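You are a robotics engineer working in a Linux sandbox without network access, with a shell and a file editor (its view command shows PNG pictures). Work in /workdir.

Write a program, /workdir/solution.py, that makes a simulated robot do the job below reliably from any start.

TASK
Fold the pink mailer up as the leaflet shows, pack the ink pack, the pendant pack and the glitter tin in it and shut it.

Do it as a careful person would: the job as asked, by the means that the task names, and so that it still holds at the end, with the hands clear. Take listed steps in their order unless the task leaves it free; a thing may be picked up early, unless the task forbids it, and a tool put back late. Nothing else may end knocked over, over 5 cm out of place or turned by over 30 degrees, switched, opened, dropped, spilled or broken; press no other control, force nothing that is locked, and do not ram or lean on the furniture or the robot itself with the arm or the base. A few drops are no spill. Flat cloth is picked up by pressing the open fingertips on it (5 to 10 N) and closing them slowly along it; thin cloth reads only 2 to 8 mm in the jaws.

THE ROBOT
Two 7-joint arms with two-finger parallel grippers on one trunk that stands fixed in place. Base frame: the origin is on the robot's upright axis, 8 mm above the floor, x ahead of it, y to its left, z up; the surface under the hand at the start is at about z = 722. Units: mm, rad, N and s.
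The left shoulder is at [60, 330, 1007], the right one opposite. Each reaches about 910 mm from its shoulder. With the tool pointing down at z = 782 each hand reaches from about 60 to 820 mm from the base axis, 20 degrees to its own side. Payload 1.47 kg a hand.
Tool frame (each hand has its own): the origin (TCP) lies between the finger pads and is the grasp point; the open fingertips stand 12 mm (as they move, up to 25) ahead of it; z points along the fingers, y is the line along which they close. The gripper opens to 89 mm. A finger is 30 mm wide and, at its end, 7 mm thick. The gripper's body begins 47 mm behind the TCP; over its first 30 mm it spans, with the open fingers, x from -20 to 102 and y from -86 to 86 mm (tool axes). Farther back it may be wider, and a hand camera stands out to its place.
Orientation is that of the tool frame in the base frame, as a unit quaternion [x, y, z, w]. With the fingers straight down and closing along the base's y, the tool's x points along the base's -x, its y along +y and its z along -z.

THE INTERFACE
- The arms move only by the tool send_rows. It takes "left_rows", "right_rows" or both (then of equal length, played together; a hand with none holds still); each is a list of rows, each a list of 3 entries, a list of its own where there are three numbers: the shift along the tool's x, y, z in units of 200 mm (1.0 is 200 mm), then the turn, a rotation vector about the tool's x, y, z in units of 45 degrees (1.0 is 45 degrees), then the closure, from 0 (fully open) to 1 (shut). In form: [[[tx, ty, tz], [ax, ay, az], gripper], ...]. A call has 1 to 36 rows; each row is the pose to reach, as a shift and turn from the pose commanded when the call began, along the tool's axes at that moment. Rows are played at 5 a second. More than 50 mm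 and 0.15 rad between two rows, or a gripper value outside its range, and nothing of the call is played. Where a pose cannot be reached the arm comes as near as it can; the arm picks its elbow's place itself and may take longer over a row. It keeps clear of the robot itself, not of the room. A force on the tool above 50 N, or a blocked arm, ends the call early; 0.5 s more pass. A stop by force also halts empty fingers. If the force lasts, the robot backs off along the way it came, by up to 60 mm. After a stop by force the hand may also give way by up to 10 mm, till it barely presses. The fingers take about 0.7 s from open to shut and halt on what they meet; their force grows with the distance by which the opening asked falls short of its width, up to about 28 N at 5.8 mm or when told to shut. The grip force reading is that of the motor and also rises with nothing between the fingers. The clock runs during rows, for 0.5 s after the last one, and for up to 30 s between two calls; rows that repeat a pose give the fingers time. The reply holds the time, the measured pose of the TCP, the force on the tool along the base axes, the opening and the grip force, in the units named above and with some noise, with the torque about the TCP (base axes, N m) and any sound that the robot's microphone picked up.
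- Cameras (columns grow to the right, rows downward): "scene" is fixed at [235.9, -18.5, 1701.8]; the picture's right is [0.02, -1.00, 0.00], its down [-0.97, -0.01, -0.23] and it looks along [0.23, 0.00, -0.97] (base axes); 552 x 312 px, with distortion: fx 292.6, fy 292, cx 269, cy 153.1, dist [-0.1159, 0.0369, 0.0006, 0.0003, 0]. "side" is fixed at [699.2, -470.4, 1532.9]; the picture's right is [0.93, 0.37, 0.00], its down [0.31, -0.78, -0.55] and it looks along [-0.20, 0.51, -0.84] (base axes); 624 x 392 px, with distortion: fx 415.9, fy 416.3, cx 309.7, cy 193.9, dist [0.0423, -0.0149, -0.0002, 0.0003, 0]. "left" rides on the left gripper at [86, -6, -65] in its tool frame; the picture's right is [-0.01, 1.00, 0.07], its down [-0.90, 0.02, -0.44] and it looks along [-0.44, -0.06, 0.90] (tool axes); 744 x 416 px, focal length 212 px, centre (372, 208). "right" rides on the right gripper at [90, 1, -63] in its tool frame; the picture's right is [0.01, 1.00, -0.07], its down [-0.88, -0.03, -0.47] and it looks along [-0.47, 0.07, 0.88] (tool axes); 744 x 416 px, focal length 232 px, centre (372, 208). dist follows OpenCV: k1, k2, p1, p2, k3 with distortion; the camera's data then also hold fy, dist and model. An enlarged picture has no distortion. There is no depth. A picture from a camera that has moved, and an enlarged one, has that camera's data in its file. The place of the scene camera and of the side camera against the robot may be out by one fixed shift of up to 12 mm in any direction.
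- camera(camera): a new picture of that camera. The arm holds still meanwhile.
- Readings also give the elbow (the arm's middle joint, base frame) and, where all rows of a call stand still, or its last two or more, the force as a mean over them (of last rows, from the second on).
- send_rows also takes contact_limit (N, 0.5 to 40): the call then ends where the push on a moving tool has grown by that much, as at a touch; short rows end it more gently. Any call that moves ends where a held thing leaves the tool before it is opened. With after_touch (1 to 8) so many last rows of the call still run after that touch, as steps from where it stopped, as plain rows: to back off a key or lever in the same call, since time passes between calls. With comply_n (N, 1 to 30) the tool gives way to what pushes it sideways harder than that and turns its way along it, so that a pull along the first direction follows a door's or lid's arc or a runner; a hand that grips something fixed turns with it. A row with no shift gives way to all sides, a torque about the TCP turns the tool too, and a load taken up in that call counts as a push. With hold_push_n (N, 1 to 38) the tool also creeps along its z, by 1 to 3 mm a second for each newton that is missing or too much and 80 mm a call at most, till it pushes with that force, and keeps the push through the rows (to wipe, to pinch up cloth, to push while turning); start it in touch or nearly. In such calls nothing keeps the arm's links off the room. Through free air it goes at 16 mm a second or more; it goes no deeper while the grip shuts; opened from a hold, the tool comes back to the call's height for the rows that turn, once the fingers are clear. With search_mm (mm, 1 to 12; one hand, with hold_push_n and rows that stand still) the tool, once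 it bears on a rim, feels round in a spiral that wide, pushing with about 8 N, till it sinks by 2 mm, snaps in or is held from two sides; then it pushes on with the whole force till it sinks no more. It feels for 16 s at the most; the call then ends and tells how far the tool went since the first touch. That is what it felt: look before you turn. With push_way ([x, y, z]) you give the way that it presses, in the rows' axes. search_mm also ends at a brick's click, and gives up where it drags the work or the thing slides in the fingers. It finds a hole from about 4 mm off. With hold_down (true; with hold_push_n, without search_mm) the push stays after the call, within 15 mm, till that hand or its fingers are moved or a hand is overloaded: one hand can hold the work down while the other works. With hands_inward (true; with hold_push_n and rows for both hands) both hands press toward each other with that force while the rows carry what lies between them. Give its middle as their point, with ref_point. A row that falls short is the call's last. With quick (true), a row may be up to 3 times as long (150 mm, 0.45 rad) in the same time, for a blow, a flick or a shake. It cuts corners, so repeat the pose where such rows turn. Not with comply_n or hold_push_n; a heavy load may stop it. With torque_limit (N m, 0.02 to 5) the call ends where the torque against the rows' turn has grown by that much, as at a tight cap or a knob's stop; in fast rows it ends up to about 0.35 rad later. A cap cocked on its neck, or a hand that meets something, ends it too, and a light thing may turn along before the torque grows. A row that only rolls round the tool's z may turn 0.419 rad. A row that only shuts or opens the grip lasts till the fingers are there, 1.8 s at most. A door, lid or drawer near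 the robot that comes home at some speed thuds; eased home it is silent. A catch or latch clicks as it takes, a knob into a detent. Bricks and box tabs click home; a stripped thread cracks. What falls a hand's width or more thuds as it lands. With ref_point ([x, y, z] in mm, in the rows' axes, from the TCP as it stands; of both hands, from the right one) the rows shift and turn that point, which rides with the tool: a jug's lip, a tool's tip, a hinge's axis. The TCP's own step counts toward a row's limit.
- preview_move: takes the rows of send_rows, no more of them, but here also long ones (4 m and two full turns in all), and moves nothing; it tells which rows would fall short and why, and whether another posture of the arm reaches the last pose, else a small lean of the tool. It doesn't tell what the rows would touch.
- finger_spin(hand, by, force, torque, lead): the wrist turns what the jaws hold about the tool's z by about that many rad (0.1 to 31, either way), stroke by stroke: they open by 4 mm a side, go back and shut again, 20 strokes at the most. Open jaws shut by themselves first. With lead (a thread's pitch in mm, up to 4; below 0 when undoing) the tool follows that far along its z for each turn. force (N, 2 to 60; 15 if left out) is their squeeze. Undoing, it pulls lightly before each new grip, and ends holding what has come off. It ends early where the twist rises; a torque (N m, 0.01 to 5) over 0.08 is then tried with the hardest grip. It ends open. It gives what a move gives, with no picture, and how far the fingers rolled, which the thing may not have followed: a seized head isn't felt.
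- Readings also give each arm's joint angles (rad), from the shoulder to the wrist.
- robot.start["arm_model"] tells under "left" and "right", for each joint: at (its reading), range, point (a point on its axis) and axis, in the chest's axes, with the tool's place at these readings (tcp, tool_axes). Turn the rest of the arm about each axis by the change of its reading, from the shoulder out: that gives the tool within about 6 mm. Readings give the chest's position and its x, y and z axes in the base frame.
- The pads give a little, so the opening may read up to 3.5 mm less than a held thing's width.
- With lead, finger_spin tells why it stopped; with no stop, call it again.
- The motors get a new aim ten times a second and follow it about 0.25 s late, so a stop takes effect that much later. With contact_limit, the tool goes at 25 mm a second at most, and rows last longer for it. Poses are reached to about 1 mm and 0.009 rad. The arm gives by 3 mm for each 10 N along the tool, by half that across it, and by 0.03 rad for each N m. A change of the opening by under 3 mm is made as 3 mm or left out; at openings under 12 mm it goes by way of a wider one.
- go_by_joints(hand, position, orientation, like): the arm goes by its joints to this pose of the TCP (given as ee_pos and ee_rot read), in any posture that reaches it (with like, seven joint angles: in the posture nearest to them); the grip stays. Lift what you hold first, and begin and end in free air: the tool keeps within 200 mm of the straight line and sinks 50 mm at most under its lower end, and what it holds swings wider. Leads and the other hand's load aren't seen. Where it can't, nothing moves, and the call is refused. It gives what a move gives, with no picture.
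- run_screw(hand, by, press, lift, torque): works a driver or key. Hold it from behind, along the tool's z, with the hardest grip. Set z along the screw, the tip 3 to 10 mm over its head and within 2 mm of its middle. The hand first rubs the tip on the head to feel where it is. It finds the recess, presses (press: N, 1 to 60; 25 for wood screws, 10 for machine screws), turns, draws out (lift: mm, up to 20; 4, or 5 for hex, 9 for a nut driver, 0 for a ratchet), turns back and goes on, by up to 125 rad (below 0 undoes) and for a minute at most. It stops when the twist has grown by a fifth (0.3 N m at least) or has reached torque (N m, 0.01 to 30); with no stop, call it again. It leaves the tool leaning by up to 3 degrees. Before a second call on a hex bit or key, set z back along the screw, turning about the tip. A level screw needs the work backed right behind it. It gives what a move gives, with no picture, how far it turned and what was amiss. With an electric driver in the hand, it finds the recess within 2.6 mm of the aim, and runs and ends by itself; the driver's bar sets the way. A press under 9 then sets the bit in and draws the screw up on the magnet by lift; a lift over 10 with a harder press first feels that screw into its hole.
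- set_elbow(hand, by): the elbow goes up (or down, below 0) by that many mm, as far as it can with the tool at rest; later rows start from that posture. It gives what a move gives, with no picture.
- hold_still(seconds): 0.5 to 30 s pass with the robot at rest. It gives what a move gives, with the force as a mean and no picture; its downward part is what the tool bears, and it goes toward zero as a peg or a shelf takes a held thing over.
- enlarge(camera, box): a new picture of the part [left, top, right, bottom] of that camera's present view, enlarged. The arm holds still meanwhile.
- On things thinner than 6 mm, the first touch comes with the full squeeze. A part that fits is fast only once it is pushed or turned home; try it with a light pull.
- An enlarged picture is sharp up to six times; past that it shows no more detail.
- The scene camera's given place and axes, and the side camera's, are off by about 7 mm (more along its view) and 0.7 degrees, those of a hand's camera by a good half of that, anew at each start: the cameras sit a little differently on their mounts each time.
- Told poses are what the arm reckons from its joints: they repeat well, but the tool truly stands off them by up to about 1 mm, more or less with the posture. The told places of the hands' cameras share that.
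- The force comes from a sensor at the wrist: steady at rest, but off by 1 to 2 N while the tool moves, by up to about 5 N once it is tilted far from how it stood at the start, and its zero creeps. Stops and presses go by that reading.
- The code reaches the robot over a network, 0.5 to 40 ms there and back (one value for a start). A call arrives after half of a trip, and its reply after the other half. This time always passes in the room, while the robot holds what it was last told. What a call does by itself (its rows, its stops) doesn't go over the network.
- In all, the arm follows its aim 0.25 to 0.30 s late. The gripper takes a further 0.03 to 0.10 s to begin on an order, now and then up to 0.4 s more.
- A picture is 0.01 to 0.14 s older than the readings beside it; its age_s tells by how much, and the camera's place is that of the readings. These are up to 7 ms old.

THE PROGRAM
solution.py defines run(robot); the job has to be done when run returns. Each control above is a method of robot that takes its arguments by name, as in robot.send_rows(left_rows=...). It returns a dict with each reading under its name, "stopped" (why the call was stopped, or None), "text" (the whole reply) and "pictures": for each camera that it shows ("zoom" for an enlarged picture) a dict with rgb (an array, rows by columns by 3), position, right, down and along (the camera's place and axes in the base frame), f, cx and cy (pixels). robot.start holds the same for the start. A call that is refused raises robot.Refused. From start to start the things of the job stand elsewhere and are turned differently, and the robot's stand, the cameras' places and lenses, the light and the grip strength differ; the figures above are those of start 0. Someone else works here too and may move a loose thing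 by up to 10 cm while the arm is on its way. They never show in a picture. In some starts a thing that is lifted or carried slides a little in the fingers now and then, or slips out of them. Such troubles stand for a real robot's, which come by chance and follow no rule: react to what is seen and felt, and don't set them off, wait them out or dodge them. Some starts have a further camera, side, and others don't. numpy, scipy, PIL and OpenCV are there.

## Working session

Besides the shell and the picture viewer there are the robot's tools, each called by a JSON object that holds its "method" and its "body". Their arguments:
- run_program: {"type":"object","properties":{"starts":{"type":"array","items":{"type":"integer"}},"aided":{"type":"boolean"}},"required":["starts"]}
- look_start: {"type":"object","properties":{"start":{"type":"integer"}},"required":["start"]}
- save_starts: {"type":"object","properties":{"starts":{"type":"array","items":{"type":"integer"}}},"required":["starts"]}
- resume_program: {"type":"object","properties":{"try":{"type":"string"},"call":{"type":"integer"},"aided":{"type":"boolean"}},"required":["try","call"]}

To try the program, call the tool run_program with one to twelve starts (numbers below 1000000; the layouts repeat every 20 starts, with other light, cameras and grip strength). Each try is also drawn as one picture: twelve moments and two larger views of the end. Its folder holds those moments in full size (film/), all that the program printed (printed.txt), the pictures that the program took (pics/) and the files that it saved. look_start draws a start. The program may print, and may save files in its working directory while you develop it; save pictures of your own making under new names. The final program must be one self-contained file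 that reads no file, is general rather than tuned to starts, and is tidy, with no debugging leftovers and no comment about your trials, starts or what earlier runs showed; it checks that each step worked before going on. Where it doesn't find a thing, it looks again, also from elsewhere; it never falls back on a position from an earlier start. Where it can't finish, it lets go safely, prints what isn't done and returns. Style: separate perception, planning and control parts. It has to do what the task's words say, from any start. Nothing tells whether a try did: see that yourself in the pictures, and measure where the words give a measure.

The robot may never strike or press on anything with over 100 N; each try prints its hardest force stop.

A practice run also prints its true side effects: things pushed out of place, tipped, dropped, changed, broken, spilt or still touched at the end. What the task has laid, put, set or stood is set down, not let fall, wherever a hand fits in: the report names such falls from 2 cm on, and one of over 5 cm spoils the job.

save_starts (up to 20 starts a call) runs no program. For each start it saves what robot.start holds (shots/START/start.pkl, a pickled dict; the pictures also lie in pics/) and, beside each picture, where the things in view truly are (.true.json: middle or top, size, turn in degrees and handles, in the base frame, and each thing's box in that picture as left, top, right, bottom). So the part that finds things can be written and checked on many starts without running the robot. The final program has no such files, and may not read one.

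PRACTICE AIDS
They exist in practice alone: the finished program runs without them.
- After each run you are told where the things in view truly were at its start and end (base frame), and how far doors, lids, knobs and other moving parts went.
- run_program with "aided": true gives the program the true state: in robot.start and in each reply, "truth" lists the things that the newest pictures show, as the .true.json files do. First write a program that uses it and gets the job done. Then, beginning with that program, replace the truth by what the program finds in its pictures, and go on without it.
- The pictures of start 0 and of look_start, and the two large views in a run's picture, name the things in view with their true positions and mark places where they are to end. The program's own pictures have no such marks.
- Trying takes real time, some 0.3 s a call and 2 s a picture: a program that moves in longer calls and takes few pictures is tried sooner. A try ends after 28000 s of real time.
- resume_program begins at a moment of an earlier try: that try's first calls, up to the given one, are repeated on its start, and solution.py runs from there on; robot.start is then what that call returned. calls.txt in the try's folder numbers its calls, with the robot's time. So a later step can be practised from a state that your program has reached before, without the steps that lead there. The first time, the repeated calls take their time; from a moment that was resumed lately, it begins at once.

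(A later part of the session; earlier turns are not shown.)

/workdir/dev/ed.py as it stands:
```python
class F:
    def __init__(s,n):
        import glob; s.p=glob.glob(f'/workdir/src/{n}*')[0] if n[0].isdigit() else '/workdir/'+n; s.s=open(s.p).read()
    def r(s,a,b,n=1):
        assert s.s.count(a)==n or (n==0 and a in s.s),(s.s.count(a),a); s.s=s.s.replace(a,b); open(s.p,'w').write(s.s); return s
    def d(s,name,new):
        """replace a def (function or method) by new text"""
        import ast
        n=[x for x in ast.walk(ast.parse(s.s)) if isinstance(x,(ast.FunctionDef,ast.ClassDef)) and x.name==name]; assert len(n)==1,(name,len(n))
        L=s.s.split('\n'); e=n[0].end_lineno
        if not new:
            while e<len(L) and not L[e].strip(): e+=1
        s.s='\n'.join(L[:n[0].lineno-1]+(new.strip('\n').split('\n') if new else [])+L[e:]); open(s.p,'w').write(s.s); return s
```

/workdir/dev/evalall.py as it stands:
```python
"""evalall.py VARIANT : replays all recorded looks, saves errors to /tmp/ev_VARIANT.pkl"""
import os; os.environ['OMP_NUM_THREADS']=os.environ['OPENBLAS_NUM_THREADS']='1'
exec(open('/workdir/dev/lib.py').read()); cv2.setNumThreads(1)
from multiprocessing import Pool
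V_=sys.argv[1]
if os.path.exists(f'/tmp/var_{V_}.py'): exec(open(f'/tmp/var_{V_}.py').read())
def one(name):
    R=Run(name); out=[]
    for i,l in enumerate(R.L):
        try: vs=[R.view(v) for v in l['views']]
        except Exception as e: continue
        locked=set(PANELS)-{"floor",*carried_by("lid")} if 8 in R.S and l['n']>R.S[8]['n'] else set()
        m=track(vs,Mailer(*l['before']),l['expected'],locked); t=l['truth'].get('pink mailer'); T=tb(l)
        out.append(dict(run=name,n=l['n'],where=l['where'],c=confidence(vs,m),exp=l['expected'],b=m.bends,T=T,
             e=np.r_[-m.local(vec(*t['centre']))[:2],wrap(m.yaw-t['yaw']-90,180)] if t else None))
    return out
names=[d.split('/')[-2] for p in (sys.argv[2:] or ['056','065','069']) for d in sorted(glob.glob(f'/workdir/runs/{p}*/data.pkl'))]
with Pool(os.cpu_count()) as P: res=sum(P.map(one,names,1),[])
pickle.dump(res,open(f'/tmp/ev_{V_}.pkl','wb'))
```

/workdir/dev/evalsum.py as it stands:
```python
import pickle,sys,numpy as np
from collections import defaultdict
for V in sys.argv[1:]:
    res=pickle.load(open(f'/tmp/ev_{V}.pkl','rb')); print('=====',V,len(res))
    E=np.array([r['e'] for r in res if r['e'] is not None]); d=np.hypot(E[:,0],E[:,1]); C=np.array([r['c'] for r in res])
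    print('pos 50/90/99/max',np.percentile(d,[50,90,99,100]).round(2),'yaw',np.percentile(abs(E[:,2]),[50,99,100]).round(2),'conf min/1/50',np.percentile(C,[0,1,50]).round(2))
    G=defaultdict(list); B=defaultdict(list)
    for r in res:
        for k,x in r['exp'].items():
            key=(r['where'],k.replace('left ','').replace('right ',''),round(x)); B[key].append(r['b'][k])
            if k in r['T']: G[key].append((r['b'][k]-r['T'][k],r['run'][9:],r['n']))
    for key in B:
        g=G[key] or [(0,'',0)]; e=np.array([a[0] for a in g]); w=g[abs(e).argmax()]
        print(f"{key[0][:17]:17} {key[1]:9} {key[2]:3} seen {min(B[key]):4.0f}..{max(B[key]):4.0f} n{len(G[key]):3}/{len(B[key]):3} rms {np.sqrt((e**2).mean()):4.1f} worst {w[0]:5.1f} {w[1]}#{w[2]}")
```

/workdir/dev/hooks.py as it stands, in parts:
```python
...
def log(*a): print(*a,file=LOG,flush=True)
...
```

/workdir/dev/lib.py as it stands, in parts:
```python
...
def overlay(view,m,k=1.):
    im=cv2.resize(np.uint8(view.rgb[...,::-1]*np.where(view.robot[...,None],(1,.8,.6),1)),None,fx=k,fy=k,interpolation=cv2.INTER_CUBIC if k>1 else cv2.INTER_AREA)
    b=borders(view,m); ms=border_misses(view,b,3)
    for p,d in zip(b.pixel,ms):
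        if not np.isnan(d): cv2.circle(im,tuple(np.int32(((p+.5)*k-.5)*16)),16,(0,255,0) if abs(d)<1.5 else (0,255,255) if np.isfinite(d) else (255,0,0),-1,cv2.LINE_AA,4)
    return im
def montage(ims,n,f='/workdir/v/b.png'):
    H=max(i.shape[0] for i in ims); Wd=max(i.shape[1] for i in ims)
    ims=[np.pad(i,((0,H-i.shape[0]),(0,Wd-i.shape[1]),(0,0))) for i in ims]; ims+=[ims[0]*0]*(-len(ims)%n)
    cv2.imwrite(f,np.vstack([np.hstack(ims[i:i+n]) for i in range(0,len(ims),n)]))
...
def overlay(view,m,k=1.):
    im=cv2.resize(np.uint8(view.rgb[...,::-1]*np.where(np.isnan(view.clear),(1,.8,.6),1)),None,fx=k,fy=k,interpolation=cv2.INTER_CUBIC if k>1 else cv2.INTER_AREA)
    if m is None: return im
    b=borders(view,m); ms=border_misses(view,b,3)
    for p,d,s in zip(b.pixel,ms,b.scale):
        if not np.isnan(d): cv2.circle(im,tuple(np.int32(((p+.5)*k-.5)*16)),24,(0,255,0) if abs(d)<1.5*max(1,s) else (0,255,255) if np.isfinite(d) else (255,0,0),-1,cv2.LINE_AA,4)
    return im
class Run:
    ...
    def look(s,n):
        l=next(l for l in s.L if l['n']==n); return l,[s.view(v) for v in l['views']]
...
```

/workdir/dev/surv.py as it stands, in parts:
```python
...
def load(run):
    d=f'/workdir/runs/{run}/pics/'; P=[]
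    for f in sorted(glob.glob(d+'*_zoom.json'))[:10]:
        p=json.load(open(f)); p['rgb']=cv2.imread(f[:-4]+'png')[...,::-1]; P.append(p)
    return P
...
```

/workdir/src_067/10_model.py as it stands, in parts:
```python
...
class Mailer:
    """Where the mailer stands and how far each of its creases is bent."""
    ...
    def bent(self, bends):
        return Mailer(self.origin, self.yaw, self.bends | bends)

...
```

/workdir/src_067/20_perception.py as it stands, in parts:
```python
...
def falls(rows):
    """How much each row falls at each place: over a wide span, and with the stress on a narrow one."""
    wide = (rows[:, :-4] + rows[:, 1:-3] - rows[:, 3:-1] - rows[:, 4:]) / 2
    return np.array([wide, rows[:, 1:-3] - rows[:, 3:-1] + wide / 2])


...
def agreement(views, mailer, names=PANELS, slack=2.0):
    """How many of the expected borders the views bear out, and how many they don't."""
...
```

```bash
cd /workdir; python3 - <<'E'
exec(open('dev/ed.py').read())
F('20').r('''        self.axes = np.c_[picture["right"], picture["down"], picture["along"]]
''','''        self.axes = Rotation.from_matrix(np.c_[picture["right"], picture["down"], picture["along"]]).as_matrix()
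''')
E
python3 dev/evalall.py A; python3 - <<'E'
exec(open('dev/ed.py').read())
F('20').r('''    fall, sharp = falls(card.clip(0, 1.3)) + abs(falls(3 * np.log(strips.mean(-1) + 8))) * expected.faint[:, None]
''','''    pink = np.minimum(card, card + table).clip(0, 1.3)      # neither like the table nor grey
    fall, sharp = falls(pink) + abs(falls(3 * np.log(strips.mean(-1) + 8))) * expected.faint[:, None]
''')
E
python3 dev/evalall.py B; python3 dev/evalsum.py A B
```

```text
===== A 1130
pos 50/90/99/max [0.91 1.7  2.71 8.57] yaw [0.24 0.67 0.82] conf min/1/50 [0.59 0.64 0.8 ]
lift_front_edge   front      21 seen   23..  28 n 24/ 24 rms  0.5 worst   0.9 1012#43
push_front_wall   front      80 seen   69..  72 n 24/ 24 rms  0.8 worst  -1.8 1013#60
push_front_wall   front ear  -9 seen   -4..   0 n 48/ 48 rms  0.8 worst   1.7 74#62
grip_front_wall   front      90 seen   88..  99 n118/118 rms  1.3 worst   8.3 1013#75
crease_back_wall  back       27 seen   26..  30 n 24/ 24 rms  0.5 worst   1.4 1055#87
leave_front_wall  front      71 seen   66..  72 n 96/ 96 rms  0.6 worst   1.7 70#133
raise_back_wall   back       67 seen   68..  70 n 19/ 24 rms  0.5 worst  -0.9 1018#105
raise_back_wall   lid         0 seen    1..   3 n  0/ 24 rms  0.0 worst   0.0 #0
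fold_back_ear     back ear   86 seen   83..  90 n 48/ 48 rms  1.4 worst  -2.1 1035#150
fold_front_ear    front ear  87 seen   86..  93 n 48/ 48 rms  1.9 worst   3.5 1005#127
crease_side       outer      41 seen   41..  44 n 48/ 48 rms  2.4 worst   9.4 1015#167
lock_first_side   front      90 seen   86..  92 n 24/ 24 rms  0.6 worst  -1.1 335#199
lock_first_side   back       90 seen   79..  84 n 24/ 24 rms  1.2 worst   2.4 1018#198
lock_second_side  front      88 seen   88..  91 n 24/ 24 rms  0.6 worst  -1.5 335#222
lock_second_side  back       88 seen   86..  93 n 24/ 24 rms  1.9 worst   5.7 1012#220
lock_second_side  outer      88 seen   88..  91 n 46/ 46 rms  0.6 worst   1.6 72#237
bend_flap         flap       67 seen   62..  83 n  0/ 25 rms  0.0 worst   0.0 #0
sweep_wing        wing       56 seen   54..  79 n 44/ 44 rms  3.6 worst  22.5 317#375
square_wing       wing       95 seen   76.. 100 n 22/ 22 rms  7.2 worst -22.6 69#406
leave_front_wall  front      89 seen   83..  92 n 19/ 19 rms  3.4 worst  -7.0 1005#392
shut_lid          lid        50 seen   46..  50 n 19/ 19 rms  2.0 worst   2.4 67#405
shut_lid          lid        91 seen   89..  92 n  0/ 19 rms  0.0 worst   0.0 #0
===== B 1130
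pos 50/90/99/max [0.91 1.71 2.79 8.84] yaw [0.24 0.67 0.76] conf min/1/50 [0.57 0.64 0.8 ]
lift_front_edge   front      21 seen   23..  28 n 24/ 24 rms  0.5 worst   0.9 1012#43
push_front_wall   front      80 seen   69..  72 n 24/ 24 rms  0.8 worst  -1.9 1013#60
push_front_wall   front ear  -9 seen   -4..   0 n 48/ 48 rms  0.8 worst   1.8 74#62
grip_front_wall   front      90 seen   84..  99 n118/118 rms  1.3 worst   8.2 1013#75
crease_back_wall  back       27 seen   26..  30 n 24/ 24 rms  0.6 worst   1.3 1055#87
leave_front_wall  front      71 seen   67..  72 n 96/ 96 rms  0.6 worst   1.7 70#133
raise_back_wall   back       67 seen   68..  70 n 19/ 24 rms  0.5 worst  -0.9 1018#105
raise_back_wall   lid         0 seen    1..   3 n  0/ 24 rms  0.0 worst   0.0 #0
fold_back_ear     back ear   86 seen   83..  90 n 48/ 48 rms  1.4 worst   2.0 68#120
fold_front_ear    front ear  87 seen   86..  93 n 48/ 48 rms  1.8 worst   3.5 1005#127
crease_side       outer      41 seen   41..  44 n 48/ 48 rms  2.4 worst   9.4 1015#167
lock_first_side   front      90 seen   86..  92 n 24/ 24 rms  0.5 worst   1.0 1018#198
lock_first_side   back       90 seen   79..  84 n 24/ 24 rms  1.3 worst   2.4 1018#198
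lock_second_side  front      88 seen   88..  91 n 24/ 24 rms  0.6 worst   1.4 68#217
lock_second_side  back       88 seen   86..  93 n 24/ 24 rms  1.9 worst   5.7 1012#220
lock_second_side  outer      88 seen   88..  91 n 46/ 46 rms  0.6 worst   1.5 72#237
bend_flap         flap       67 seen   62..  83 n  0/ 25 rms  0.0 worst   0.0 #0
sweep_wing        wing       56 seen   56..  79 n 44/ 44 rms  3.9 worst  22.5 317#375
square_wing       wing       95 seen   76.. 107 n 22/ 22 rms  7.1 worst -22.6 69#406
leave_front_wall  front      89 seen   83..  92 n 19/ 19 rms  3.0 worst  -7.0 1005#392
shut_lid          lid        50 seen   46..  50 n 19/ 19 rms  2.0 worst   2.4 67#405
shut_lid          lid        91 seen   89..  92 n  0/ 19 rms  0.0 worst   0.0 #0
```

```bash
cd /workdir; cat > /tmp/a.py <<'E'
exec(open('/workdir/dev/lib.py').read())
res=pickle.load(open('/tmp/ev_B.pkl','rb'))
print([(r['run'][9:],r['n'],round(r['b'][k]),r['T'].get(k)) for r in res if r['where']=='square_wing' for k in r['exp']])
print([(r['run'][9:],r['n'],r['where'],r['e'].round(1)) for r in res if r['e'] is not None and np.hypot(*r['e'][:2])>2.8])
ims=[]
for run,n in (('056_start69',406),('065_start317',375)):
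    R=Run(run); l,vs=R.look(n); r=next(r for r in res if r['run']==run and r['n']==n); k=list(l['expected'])[0]
    m=Mailer(*l['after']); print(k,l['before'][2][k],{q:(round(m.bends[q]),r['T'].get(q)) for q in ('back','lid','flap',k)})
    for a in range(50,115,4): print(a,[tuple(np.round(agreement([v],m.bent({k:a}),[k],3.),1).tolist()) for v in vs])
    ims+=[overlay(v,m.bent({k:r['T'][k]}),.85) for v in vs]
montage(ims,3)
E
python3 /tmp/a.py
```

```text
[('66', 376, 98, 97.2), ('67', 379, 100, 99.0), ('68', 379, 99, 97.0), ('69', 406, 76, 98.7), ('70', 373, 99, 97.9), ('71', 385, 99, 97.8), ('72', 386, 98, 97.3), ('73', 376, 78, 97.0), ('74', 381, 99, 98.0), ('75', 388, 100, 98.7), ('76', 385, 96, 97.4), ('77', 384, 100, 99.5), ('1004', 394, 99, 97.2), ('1005', 371, 99, 98.7), ('1013', 377, 107, 98.1), ('1016', 389, 100, 98.0), ('1018', 383, 89, 97.5), ('1019', 389, 97, 97.2), ('317', 384, 97, 97.4), ('1015', 391, 98, 97.2), ('1035', 411, 100, 100.3), ('1055', 393, 90, 97.5)]
[('68', 400, 'leave_front_wall', array([0.9, 3.4, 0.4])), ('69', 427, 'leave_front_wall', array([ 0.2, -2.8, -0.8])), ('71', 230, 'finish_roll', array([-4.7, -0.5, -0.5])), ('73', 227, 'finish_roll', array([-3.4,  1.4, -0.2])), ('73', 376, 'square_wing', array([0. , 2.9, 0.1])), ('73', 397, 'leave_front_wall', array([ 0.3,  3.9, -0.1])), ('74', 227, 'finish_roll', array([-8.8,  1.2, -0.1])), ('77', 410, 'shut_lid', array([-2.8, -0. ,  0.5])), ('1013', 398, 'leave_front_wall', array([2.3, 2.3, 0.1])), ('1016', 410, 'leave_front_wall', array([-1.5, -3. ,  0.2])), ('1019', 228, 'finish_roll', array([-8.3,  0.4,  0.4])), ('1015', 236, 'finish_roll', array([-2.5,  2.2, -0.3]))]
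left wing 56.59062242060368 {'back': (90, 90.0), 'lid': (0, None), 'flap': (67, None), 'left wing': (98, 98.7)}
50 [(0.2, 22.8), (11.4, 7.6), (0.0, 0.0)]
54 [(1.4, 20.6), (13.0, 8.0), (0.0, 0.0)]
58 [(2.8, 19.2), (14.8, 5.2), (0.0, 0.0)]
62 [(3.8, 18.2), (15.6, 4.4), (0.0, 0.0)]
66 [(4.5, 15.5), (16.6, 3.4), (0.0, 0.0)]
70 [(7.5, 13.5), (15.5, 3.5), (0.0, 0.0)]
74 [(13.1, 7.9), (16.3, 2.7), (0.0, 0.0)]
78 [(16.3, 7.7), (15.4, 3.6), (0.0, 0.0)]
82 [(7.2, 11.8), (15.5, 3.5), (0.0, 0.0)]
86 [(0.0, 0.0), (15.8, 2.2), (0.0, 0.0)]
90 [(0.0, 0.0), (15.8, 2.2), (0.0, 0.0)]
94 [(0.0, 0.0), (15.8, 2.2), (0.0, 0.0)]
98 [(0.9, 0.1), (15.9, 2.1), (0.0, 0.0)]
102 [(9.5, 11.5), (14.9, 2.1), (0.0, 0.0)]
106 [(10.0, 19.0), (14.9, 2.1), (0.0, 0.0)]
110 [(9.3, 18.7), (16.5, 1.5), (0.0, 0.0)]
114 [(6.5, 20.5), (16.1, 1.9), (0.0, 0.0)]
right wing -2.3438655303313314 {'back': (90, 90.9), 'lid': (2, -0.4), 'flap': (67, None), 'right wing': (79, 56.8)}
50 [(8.2, 10.8), (0.0, 0.0), (22.6, 4.4)]
54 [(10.6, 5.4), (0.0, 0.0), (24.5, 1.5)]
58 [(11.4, 1.6), (0.0, 0.0), (27.4, 0.6)]
62 [(0.0, 0.0), (0.0, 0.0), (26.8, 1.2)]
66 [(0.0, 0.0), (0.0, 0.0), (25.1, 2.9)]
70 [(5.3, 11.7), (0.0, 0.0), (23.4, 2.6)]
74 [(12.3, 15.7), (0.0, 0.0), (22.3, 2.7)]
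78 [(17.2, 13.8), (0.0, 0.0), (21.5, 2.5)]
82 [(19.3, 15.7), (0.0, 0.0), (21.2, 2.8)]
86 [(15.5, 19.5), (0.0, 0.0), (21.1, 2.9)]
90 [(14.7, 24.3), (0.0, 0.0), (21.0, 3.0)]
94 [(14.2, 25.8), (0.0, 0.0), (21.1, 2.9)]
98 [(15.0, 26.0), (0.0, 0.0), (21.5, 3.5)]
102 [(15.1, 25.9), (0.0, 0.0), (36.1, 4.9)]
106 [(15.5, 27.5), (0.0, 0.0), (37.4, 5.6)]
110 [(16.3, 25.7), (0.0, 0.0), (38.9, 6.1)]
114 [(16.6, 23.4), (0.0, 0.0), (39.9, 4.1)]
```

View /workdir/v/b.png

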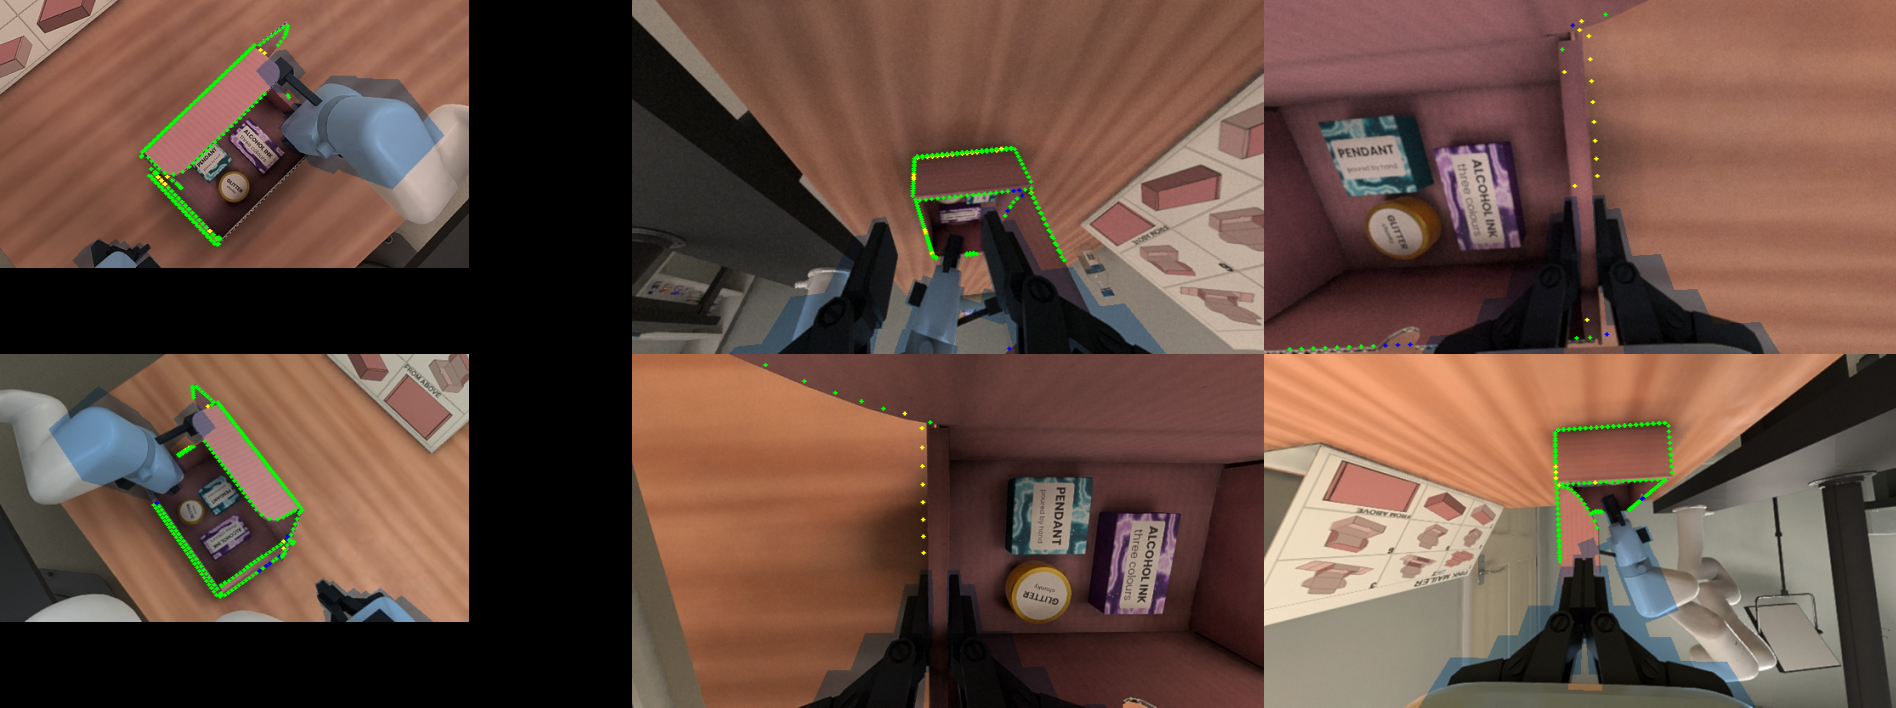

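```bash
cd /workdir; cat src/30_planning.py
```

```text
# ======================================================================== planning
# Poses are planned for the left hand in the mailer's frame; the right hand plays them mirrored.
# The tip is where the fingertips would be if the jaws were shut. A gap of None keeps the jaws.

Pose = namedtuple("Pose", "tip axes gap")
BLANK = Mailer((0, 0, 0), 0)
SIDE_WALL = 9.6              # thickness of a finished side wall
SIDE_FACE = FLOOR_V + CARD / 2
WORKING_DISTANCE = (400, 430)    # from the robot to the mailer's floor, so that the arms reach all of it
WORKING_YAW = 15

# These two are given in the base frame: out of the scene camera's way, and in line with the forearm.
STANDBY = Pose(vec(400, 310, 1010), np.diag((1.0, -1, -1)), None)
STRAIGHT_WRIST = Pose(vec(540, 300, 1070), turn(V, -58) @ STANDBY.axes, None)
POSTURE = [1.0, -0.35, -0.55, 2.1, -0.15, 1.3, 0.5]      # elbow up, and room to roll either way


def lean(roll, out=0, forward=0):
    """Fingers down with the camera at the back (roll 0), outward (90) or in front (-180), then leant."""
    return turn(V, -forward) @ turn(U, -out) @ turn(W, roll) @ np.diag((1.0, -1, -1))


def at(u, v, w, axes, gap=None):
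    return Pose(vec(u, v, w), axes, gap)


def moved(pose, u=0, v=0, w=0, back=0, gap=None):
    return Pose(pose.tip + (u, v, w) - pose.axes[:, 2] * back, pose.axes, pose.gap if gap is None else gap)


def swung(pose, pivot, axis, angle):
    swing = turn(axis, angle)
    return Pose(pivot + swing @ (pose.tip - pivot), swing @ pose.axes, pose.gap)


def by_finger(point, axes, gap, way):
    """Puts the end of the finger that lies toward way at the point."""
    across = axes[:, 1] * np.sign(axes[:, 1] @ way)
    return Pose(point - across * gap / 2 + axes[:, 2] * setback(gap), axes, gap)


def standing(u, v, axes, gap=0):
    """Stands the lowest corners of the fingertips on flat card."""
    corners = np.array([(x, y * (gap / 2 + 6), -setback(gap)) for x in (-15, 15) for y in (-1, 1)]) @ axes.T
    return Pose(vec(u, v, CARD) - corners[corners[:, 2] < corners[:, 2].min() + 1].mean(0), axes, gap)


def spot(panel, u, v, bends):
    """Where a point of the blank lies with these bends, and the way its outer face looks."""
    axes, shift = BLANK.bent(bends).frames()[panel]
    return shift + axes @ (u, v, CARD / 2), -axes[:, 2]


def pushing(point, normal, axes):
    """Lays the shut fingertips against a panel's outer face."""
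    x, y, z = normal @ axes
    thickness = max(abs(x) * FINGER + abs(y) * 6, abs(x) * 8 + abs(y) * 13 + z * 10)
    return Pose(point + normal * (thickness + CARD / 2), axes, 0)


def ramp(value, *pairs):
    """Interpolates between (value, result) pairs."""
    return np.interp(value, *zip(*pairs))


def resting(roll=70, gap=None):
    """Clear of the mailer and with a good view of it."""
    return at(-10, 240, 190, lean(roll, ramp(roll, (0, 0), (70, 18)), ramp(roll, (-90, 0), (0, 15), (70, 0))), gap)


def rolling(first, last):
    return [resting(roll) for roll in steps(first, last, 90)]


def edge_pose(finger, inward, height, tilt, yaw):
    """Open jaws with the narrow side of one finger (-1 the far one, 1 the near one) at the front edge."""
    axes = turn(W, yaw) @ lean(-180, tilt)
    corner = axes @ lean(-180).T @ (FINGER, finger * 47.5, setback(OPEN))
    return Pose(vec(inward - 139, 20 + finger * 47.5, height) - corner, axes, OPEN)


def edge_lift(edge, push):
    """The far finger drags the edge up till the near one can slip under it; then both raise it."""
    def inward(height, share=1.0):
        return edge + push * share + WALL - np.sqrt(WALL ** 2 - height ** 2)

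    drag = [edge_pose(-1, inward(height), height, height * 0.7 - 2, 4) for height in steps(0, 12, 1)]
    slip = [edge_pose(-1, inward(12), 12, 6.4, 0), edge_pose(1, inward(12), 1.4, 6.4, -3),
            edge_pose(1, inward(14), 3, 0, -3), edge_pose(1, inward(14), 3, 0, 0)]
    rise = [edge_pose(1, inward(WALL * sin(angle), 0.5), WALL * sin(angle) - 11, 0, 0) for angle in steps(20, 60, 4)]
    return drag, slip, rise


def front_wall_push(angle):
    reach = ramp(angle, (20, 62), (70, 52))
    point, normal = spot("front", -FLOOR_U - reach, 25, {"front": angle})
    return Pose(point + normal * CARD / 2 - (15, 0, 4), lean(0, 10, 15), 0)


FRONT_GRIP = at(-FLOOR_U, 45, 38, lean(90, 20), 0)
FRONT_HOLD = moved(FRONT_GRIP, w=-2)      # presses the mailer on the table
GRIP_TILT = 0.2                           # the share of the floor's swing by which the hand turns along


def floor_swing(angle):
    """The gripped front wall carries the floor up round the back crease."""
    tilt = turn(V, angle * GRIP_TILT)
    crease = vec(FLOOR_U - 2 * FLOOR_U * cos(angle), FRONT_GRIP.tip[1], CARD / 2 + 2 * FLOOR_U * sin(angle))
    return Pose(crease + tilt @ W * (FRONT_GRIP.tip[2] - CARD / 2), tilt @ FRONT_GRIP.axes, 0)


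def around_front_wall(angle, floor):
    """Open jaws above the front wall, and down on both sides of it."""
    low = moved(floor_swing(floor), u=-52 * cos(angle + floor * (1 - GRIP_TILT)), gap=44)
    return [moved(low, v=25, w=70), low]


def lid_sweep(angle):
    """The side of the fingers pushes the wing's far edge; then their tip slides down to the back wall."""
    reach, v, out, forward = (ramp(angle, (100, first), (128, last))
                              for first, last in ((158, 58), (108, 40), (35, 10), (0, -15)))
    axes = lean(90, out, forward)
    if angle < 90:
        return Pose(spot("lid", FLOOR_U + 198, 107, {"back": angle})[0] + (13, 0, -32), axes, 0)
    return pushing(*spot("lid", FLOOR_U + reach, v, {"back": angle}), axes)


def back_ear_sweep(angle, wall):
    bends = {"back": ramp(angle, (40, 85), (100, wall)), "left back ear": angle}
    axes = lean(70, ramp(angle, (70, 37), (125, 12)), ramp(angle, (10, 0), (60, 15), (100, 15), (130, 12)))
    return pushing(*spot("left back ear", FLOOR_U + ramp(angle, (0, 24), (90, 20), (150, 14)), EAR_V + 42, bends), axes)


def front_ear_sweep(angle):
    bends = {"front": 90, "left front ear": angle}
    return pushing(*spot("left front ear", -FLOOR_U - 35, EAR_V + 40, bends), lean(60, 10))


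def tilted(grip):
    """From a grip on the mailer: lifts its far side off the table."""
    return moved(swung(grip, V * FLOOR_V, U, -7), w=12)


def side_raise(angle):
    """Shut fingers under the far end of the side flap, the wrist off the shoulder and the camera off the wing."""
    u, out, forward = (ramp(angle, (35, first), (80, last)) for first, last in ((15, -25), (32, 42), (-20, 18)))
    axes, reach, wedge = lean(0, out, forward), 128, 90 - out - angle
    point, normal = spot("left inner", u, FLOOR_V + reach, {"left outer": angle})
    point += normal * (CARD / 2 + max(0, (141 - reach) * sin(wedge) / cos(wedge)))
    point += axes[:, 2] * 10 + axes[:, 1] * 13 * np.sign(axes[:, 1] @ normal)
    return moved(Pose(point, axes, 0), back=max(0, (point[2] - 11) / axes[2, 2]))


UNDER_FLAP = moved(side_raise(20), w=-9)      # so far in that the flap's edge can't catch on the fingertips


def inner_finger_at(v, w, gap, out=0):
    axes = lean(0, out, 18)
    return by_finger(vec(-22, v, w + 15 * abs(axes[2, 0])), axes, gap, -V)


def side_roll(angle):
    """One finger rolls the inner wall over by this angle while the other backs the outer wall."""
    ledge = min(95, max(angle / 2, angle - 14))
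    reach, out = ramp(angle, (90, 50), (150, 56)), ramp(angle, (40, 42), (90, 25), (130, 0))
    off = CARD / 2 + max(0, 6 * cos(angle + out))
    v = FLOOR_V - LEDGE * sin(ledge) - reach * sin(angle) + off * cos(angle)
    w = RIM + LEDGE * cos(ledge) + reach * cos(angle) + off * sin(angle)
    if angle < 70:
        return inner_finger_at(v, w, ramp(angle, (0, 0), (50, 65), (70, 72)), out)
    return inner_finger_at(v, w, (SIDE_FACE + ramp(angle, (85, 8), (110, 1), (180, 0)) - v) / cos(out), out)


def side_pinch(width, gap):
    return moved(inner_finger_at(SIDE_FACE - width, 19, width), gap=gap)


SIDE_GRIP = at(-3, SIDE_FACE - SIDE_WALL / 2, 26, lean(0, 0, 27), 0)
SIDE_HOLD = at(-16, SIDE_FACE - SIDE_WALL / 2, 34, lean(0, 0, 20), 0)
OVER_SIDE = moved(SIDE_HOLD, u=-10, w=65, gap=35)


def on_ears(height, gap, u=0):
    """Open fingertips on the top edges of one side's ears: pressing them stands both walls up."""
    return at(u, 112, height - setback(gap), lean(90), gap)


def flap_fork(angle, gap, lid=90):
    """Jaws from the side round the tuck flap; lid is the lid's slope."""
    crease = vec(FLOOR_U + 2.4 - LID * cos(lid), 0, RIM + LID * sin(lid))
    return swung(Pose(crease + (0, 68, 30), lean(90, 75), gap), crease, V, lid - 90 - angle)


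def wing_sweep(angle):
    point, normal = spot("left wing", FLOOR_U + WALL + 62, WING_V + 42, {"back": 90, "left wing": angle})
    point += U * ramp(angle, (0, 3.6), (20, -6.4), (90, 3.6))
    return pushing(point, normal, lean(90, 58, ramp(angle, (0, -20), (50, 0))))


def wing_pinch(v, width, slope=91, along=86):
    """Jaws from the side round the lid and its folded wing."""
    upright = at(74.3 + ramp(width, (25, 0), (45, 3)) - width / 2, v, RIM + along, lean(90, 68), width)
    return swung(upright, vec(FLOOR_U + 0.4, 0, RIM), V, slope - 91)


def over_lid(point, gap, forward, way):
    return by_finger(point + turn(V, -forward) @ W * 15 * sin(10), lean(90, 10, forward), gap, way)


def flap_tuck(slope, bend, gap):
    """The front finger bends the tuck flap in while the back finger lies on the lid."""
    point, normal = spot("flap", FLOOR_U + WALL + LID + 36, -10, {"back": 90, "lid": 90 - slope, "flap": bend})
    return over_lid(point + normal * CARD / 2 + U * 1.8, gap, 26 - slope, -U)


def lid_press(slope, along, gap):
    """The back finger on the lid."""
    point, normal = spot("lid", FLOOR_U + WALL + along, -10, {"back": 90, "lid": 90 - slope})
    return over_lid(point + normal * CARD / 2 + U * 1.8, gap, slope / 5, U)


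# Where the fingers set a thing down, on which side, and how far its middle lies behind them.
# The lid keeps the hand from the back, so the pendant pack is pushed there to make room for the tin.
Berth = namedtuple("Berth", "u side overhang pushed_back")
BERTHS = {"ink pack": Berth(-18, -1, 13, False), "pendant pack": Berth(-18, 1, 12, True),
          "glitter tin": Berth(-28, 1, 0, False)}
BERTH_V = 59                 # how far out a thing's side can lie with the hand between the walls
CARRY_LEAN = 16              # keeps the camera off the lid
LANE = 245                   # a hand passes the wings this far out
OVER_WINGS = 170             # and this high if its jaws are open
OVER_LID = 290               # a hand passes the upright lid this high
LOOKOUTS = (resting(0, OPEN), at(110, 290, 200, lean(0, 0, 40)), at(240, 240, 200, lean(0, 0, 30)))


def turning_place(u):
    """Where a hand may roll without meeting a wing: behind the lid or before it."""
    return vec(170 if u > FLOOR_U else -20, LANE)


def holding(u, v, floor, roll=0, gap=None, forward=CARRY_LEAN):
    """Jaws round a thing whose foot is at that height."""
    return at(u, v, floor + 1 + FINGER * sin(forward), turn(W, roll) @ lean(0, 0, forward), gap)


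def on_floor(u, v, gap):
    """Fingers just above the mailer's floor, leant so as to clear both the front wall and the lid."""
    return holding(u, v, CARD + 4, 0, gap, ramp(u, (-50, 0), (-10, 19)))


def over_thing(thing, place, floor, roll, forward, gap=None):
    return holding(*(place - BERTHS[thing.name].overhang * vec(cos(roll), sin(roll))), floor, roll, gap, forward)


def is_free_above(pose, mailer, mirror):
    """Whether the hand touches no card and can rise from there."""
    points = np.vstack([block_points(block, 8) for block in hand_blocks(pose.gap)]) @ pose.axes.T + pose.tip
    return all(mailer.distance((points + W * rise) @ mirror).min() > 5 for rise in steps(0, 300, 20))


def overreach(pose, shoulder):
    """By how much the pose would stretch the arm too far."""
    x, y, z = (pose.tip - shoulder) @ pose.axes
    return max(0, np.hypot(np.hypot(x, y) - WRIST[0], z - WRIST[1]) - ARM)


def choose_grasp(thing, place, yaw, shoulder, mailer, neighbours, clutter):
    """The roll within the wrist's range and the lean at which a thing is best picked up."""
    gap = thing.width + 24
    hand = np.vstack([block_points(block, 12) for block in hand_blocks(gap)])
    camera = block_points((60, 135, -45, 45, -130, -70), 12)
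    rolls = bearing(shoulder[:2] - place) % 360 - vec(345, 45)

    def cost(grasp):
        roll, forward = grasp
        pose = over_thing(thing, place, 0, np.clip(roll, *rolls), forward)
        points = hand @ pose.axes.T + pose.tip
        way = vec(*(turning_place(place[0]) - place), 0)
        room = min(mailer.distance(points + W * 35 * (share > 0) + way * share).min() for share in (0, 0.3, 0.6))
        low = points[points[:, 2] < THING_HEIGHT + 3, :2]
        for middle, radius in neighbours:
            room = min(room, np.linalg.norm(low - middle, axis=1).min() - radius + 8)
        return (40 * max(0, 15 - room) + 30 * abs(roll - np.clip(roll, *rolls)) + 40 * overreach(pose, shoulder)
                + 400 * clutter(camera @ pose.axes.T + pose.tip) + 350 * (forward != CARRY_LEAN) + 0.2 * abs(roll))

    roll, forward = min(((roll, forward) for roll in np.arange(yaw % thing.period - 360, 360, thing.period)
                         for forward in (CARRY_LEAN, 0, -12) if rolls[0] - 60 < roll < rolls[1] + 60), key=cost)
    return float(np.clip(roll, *rolls)), forward
```

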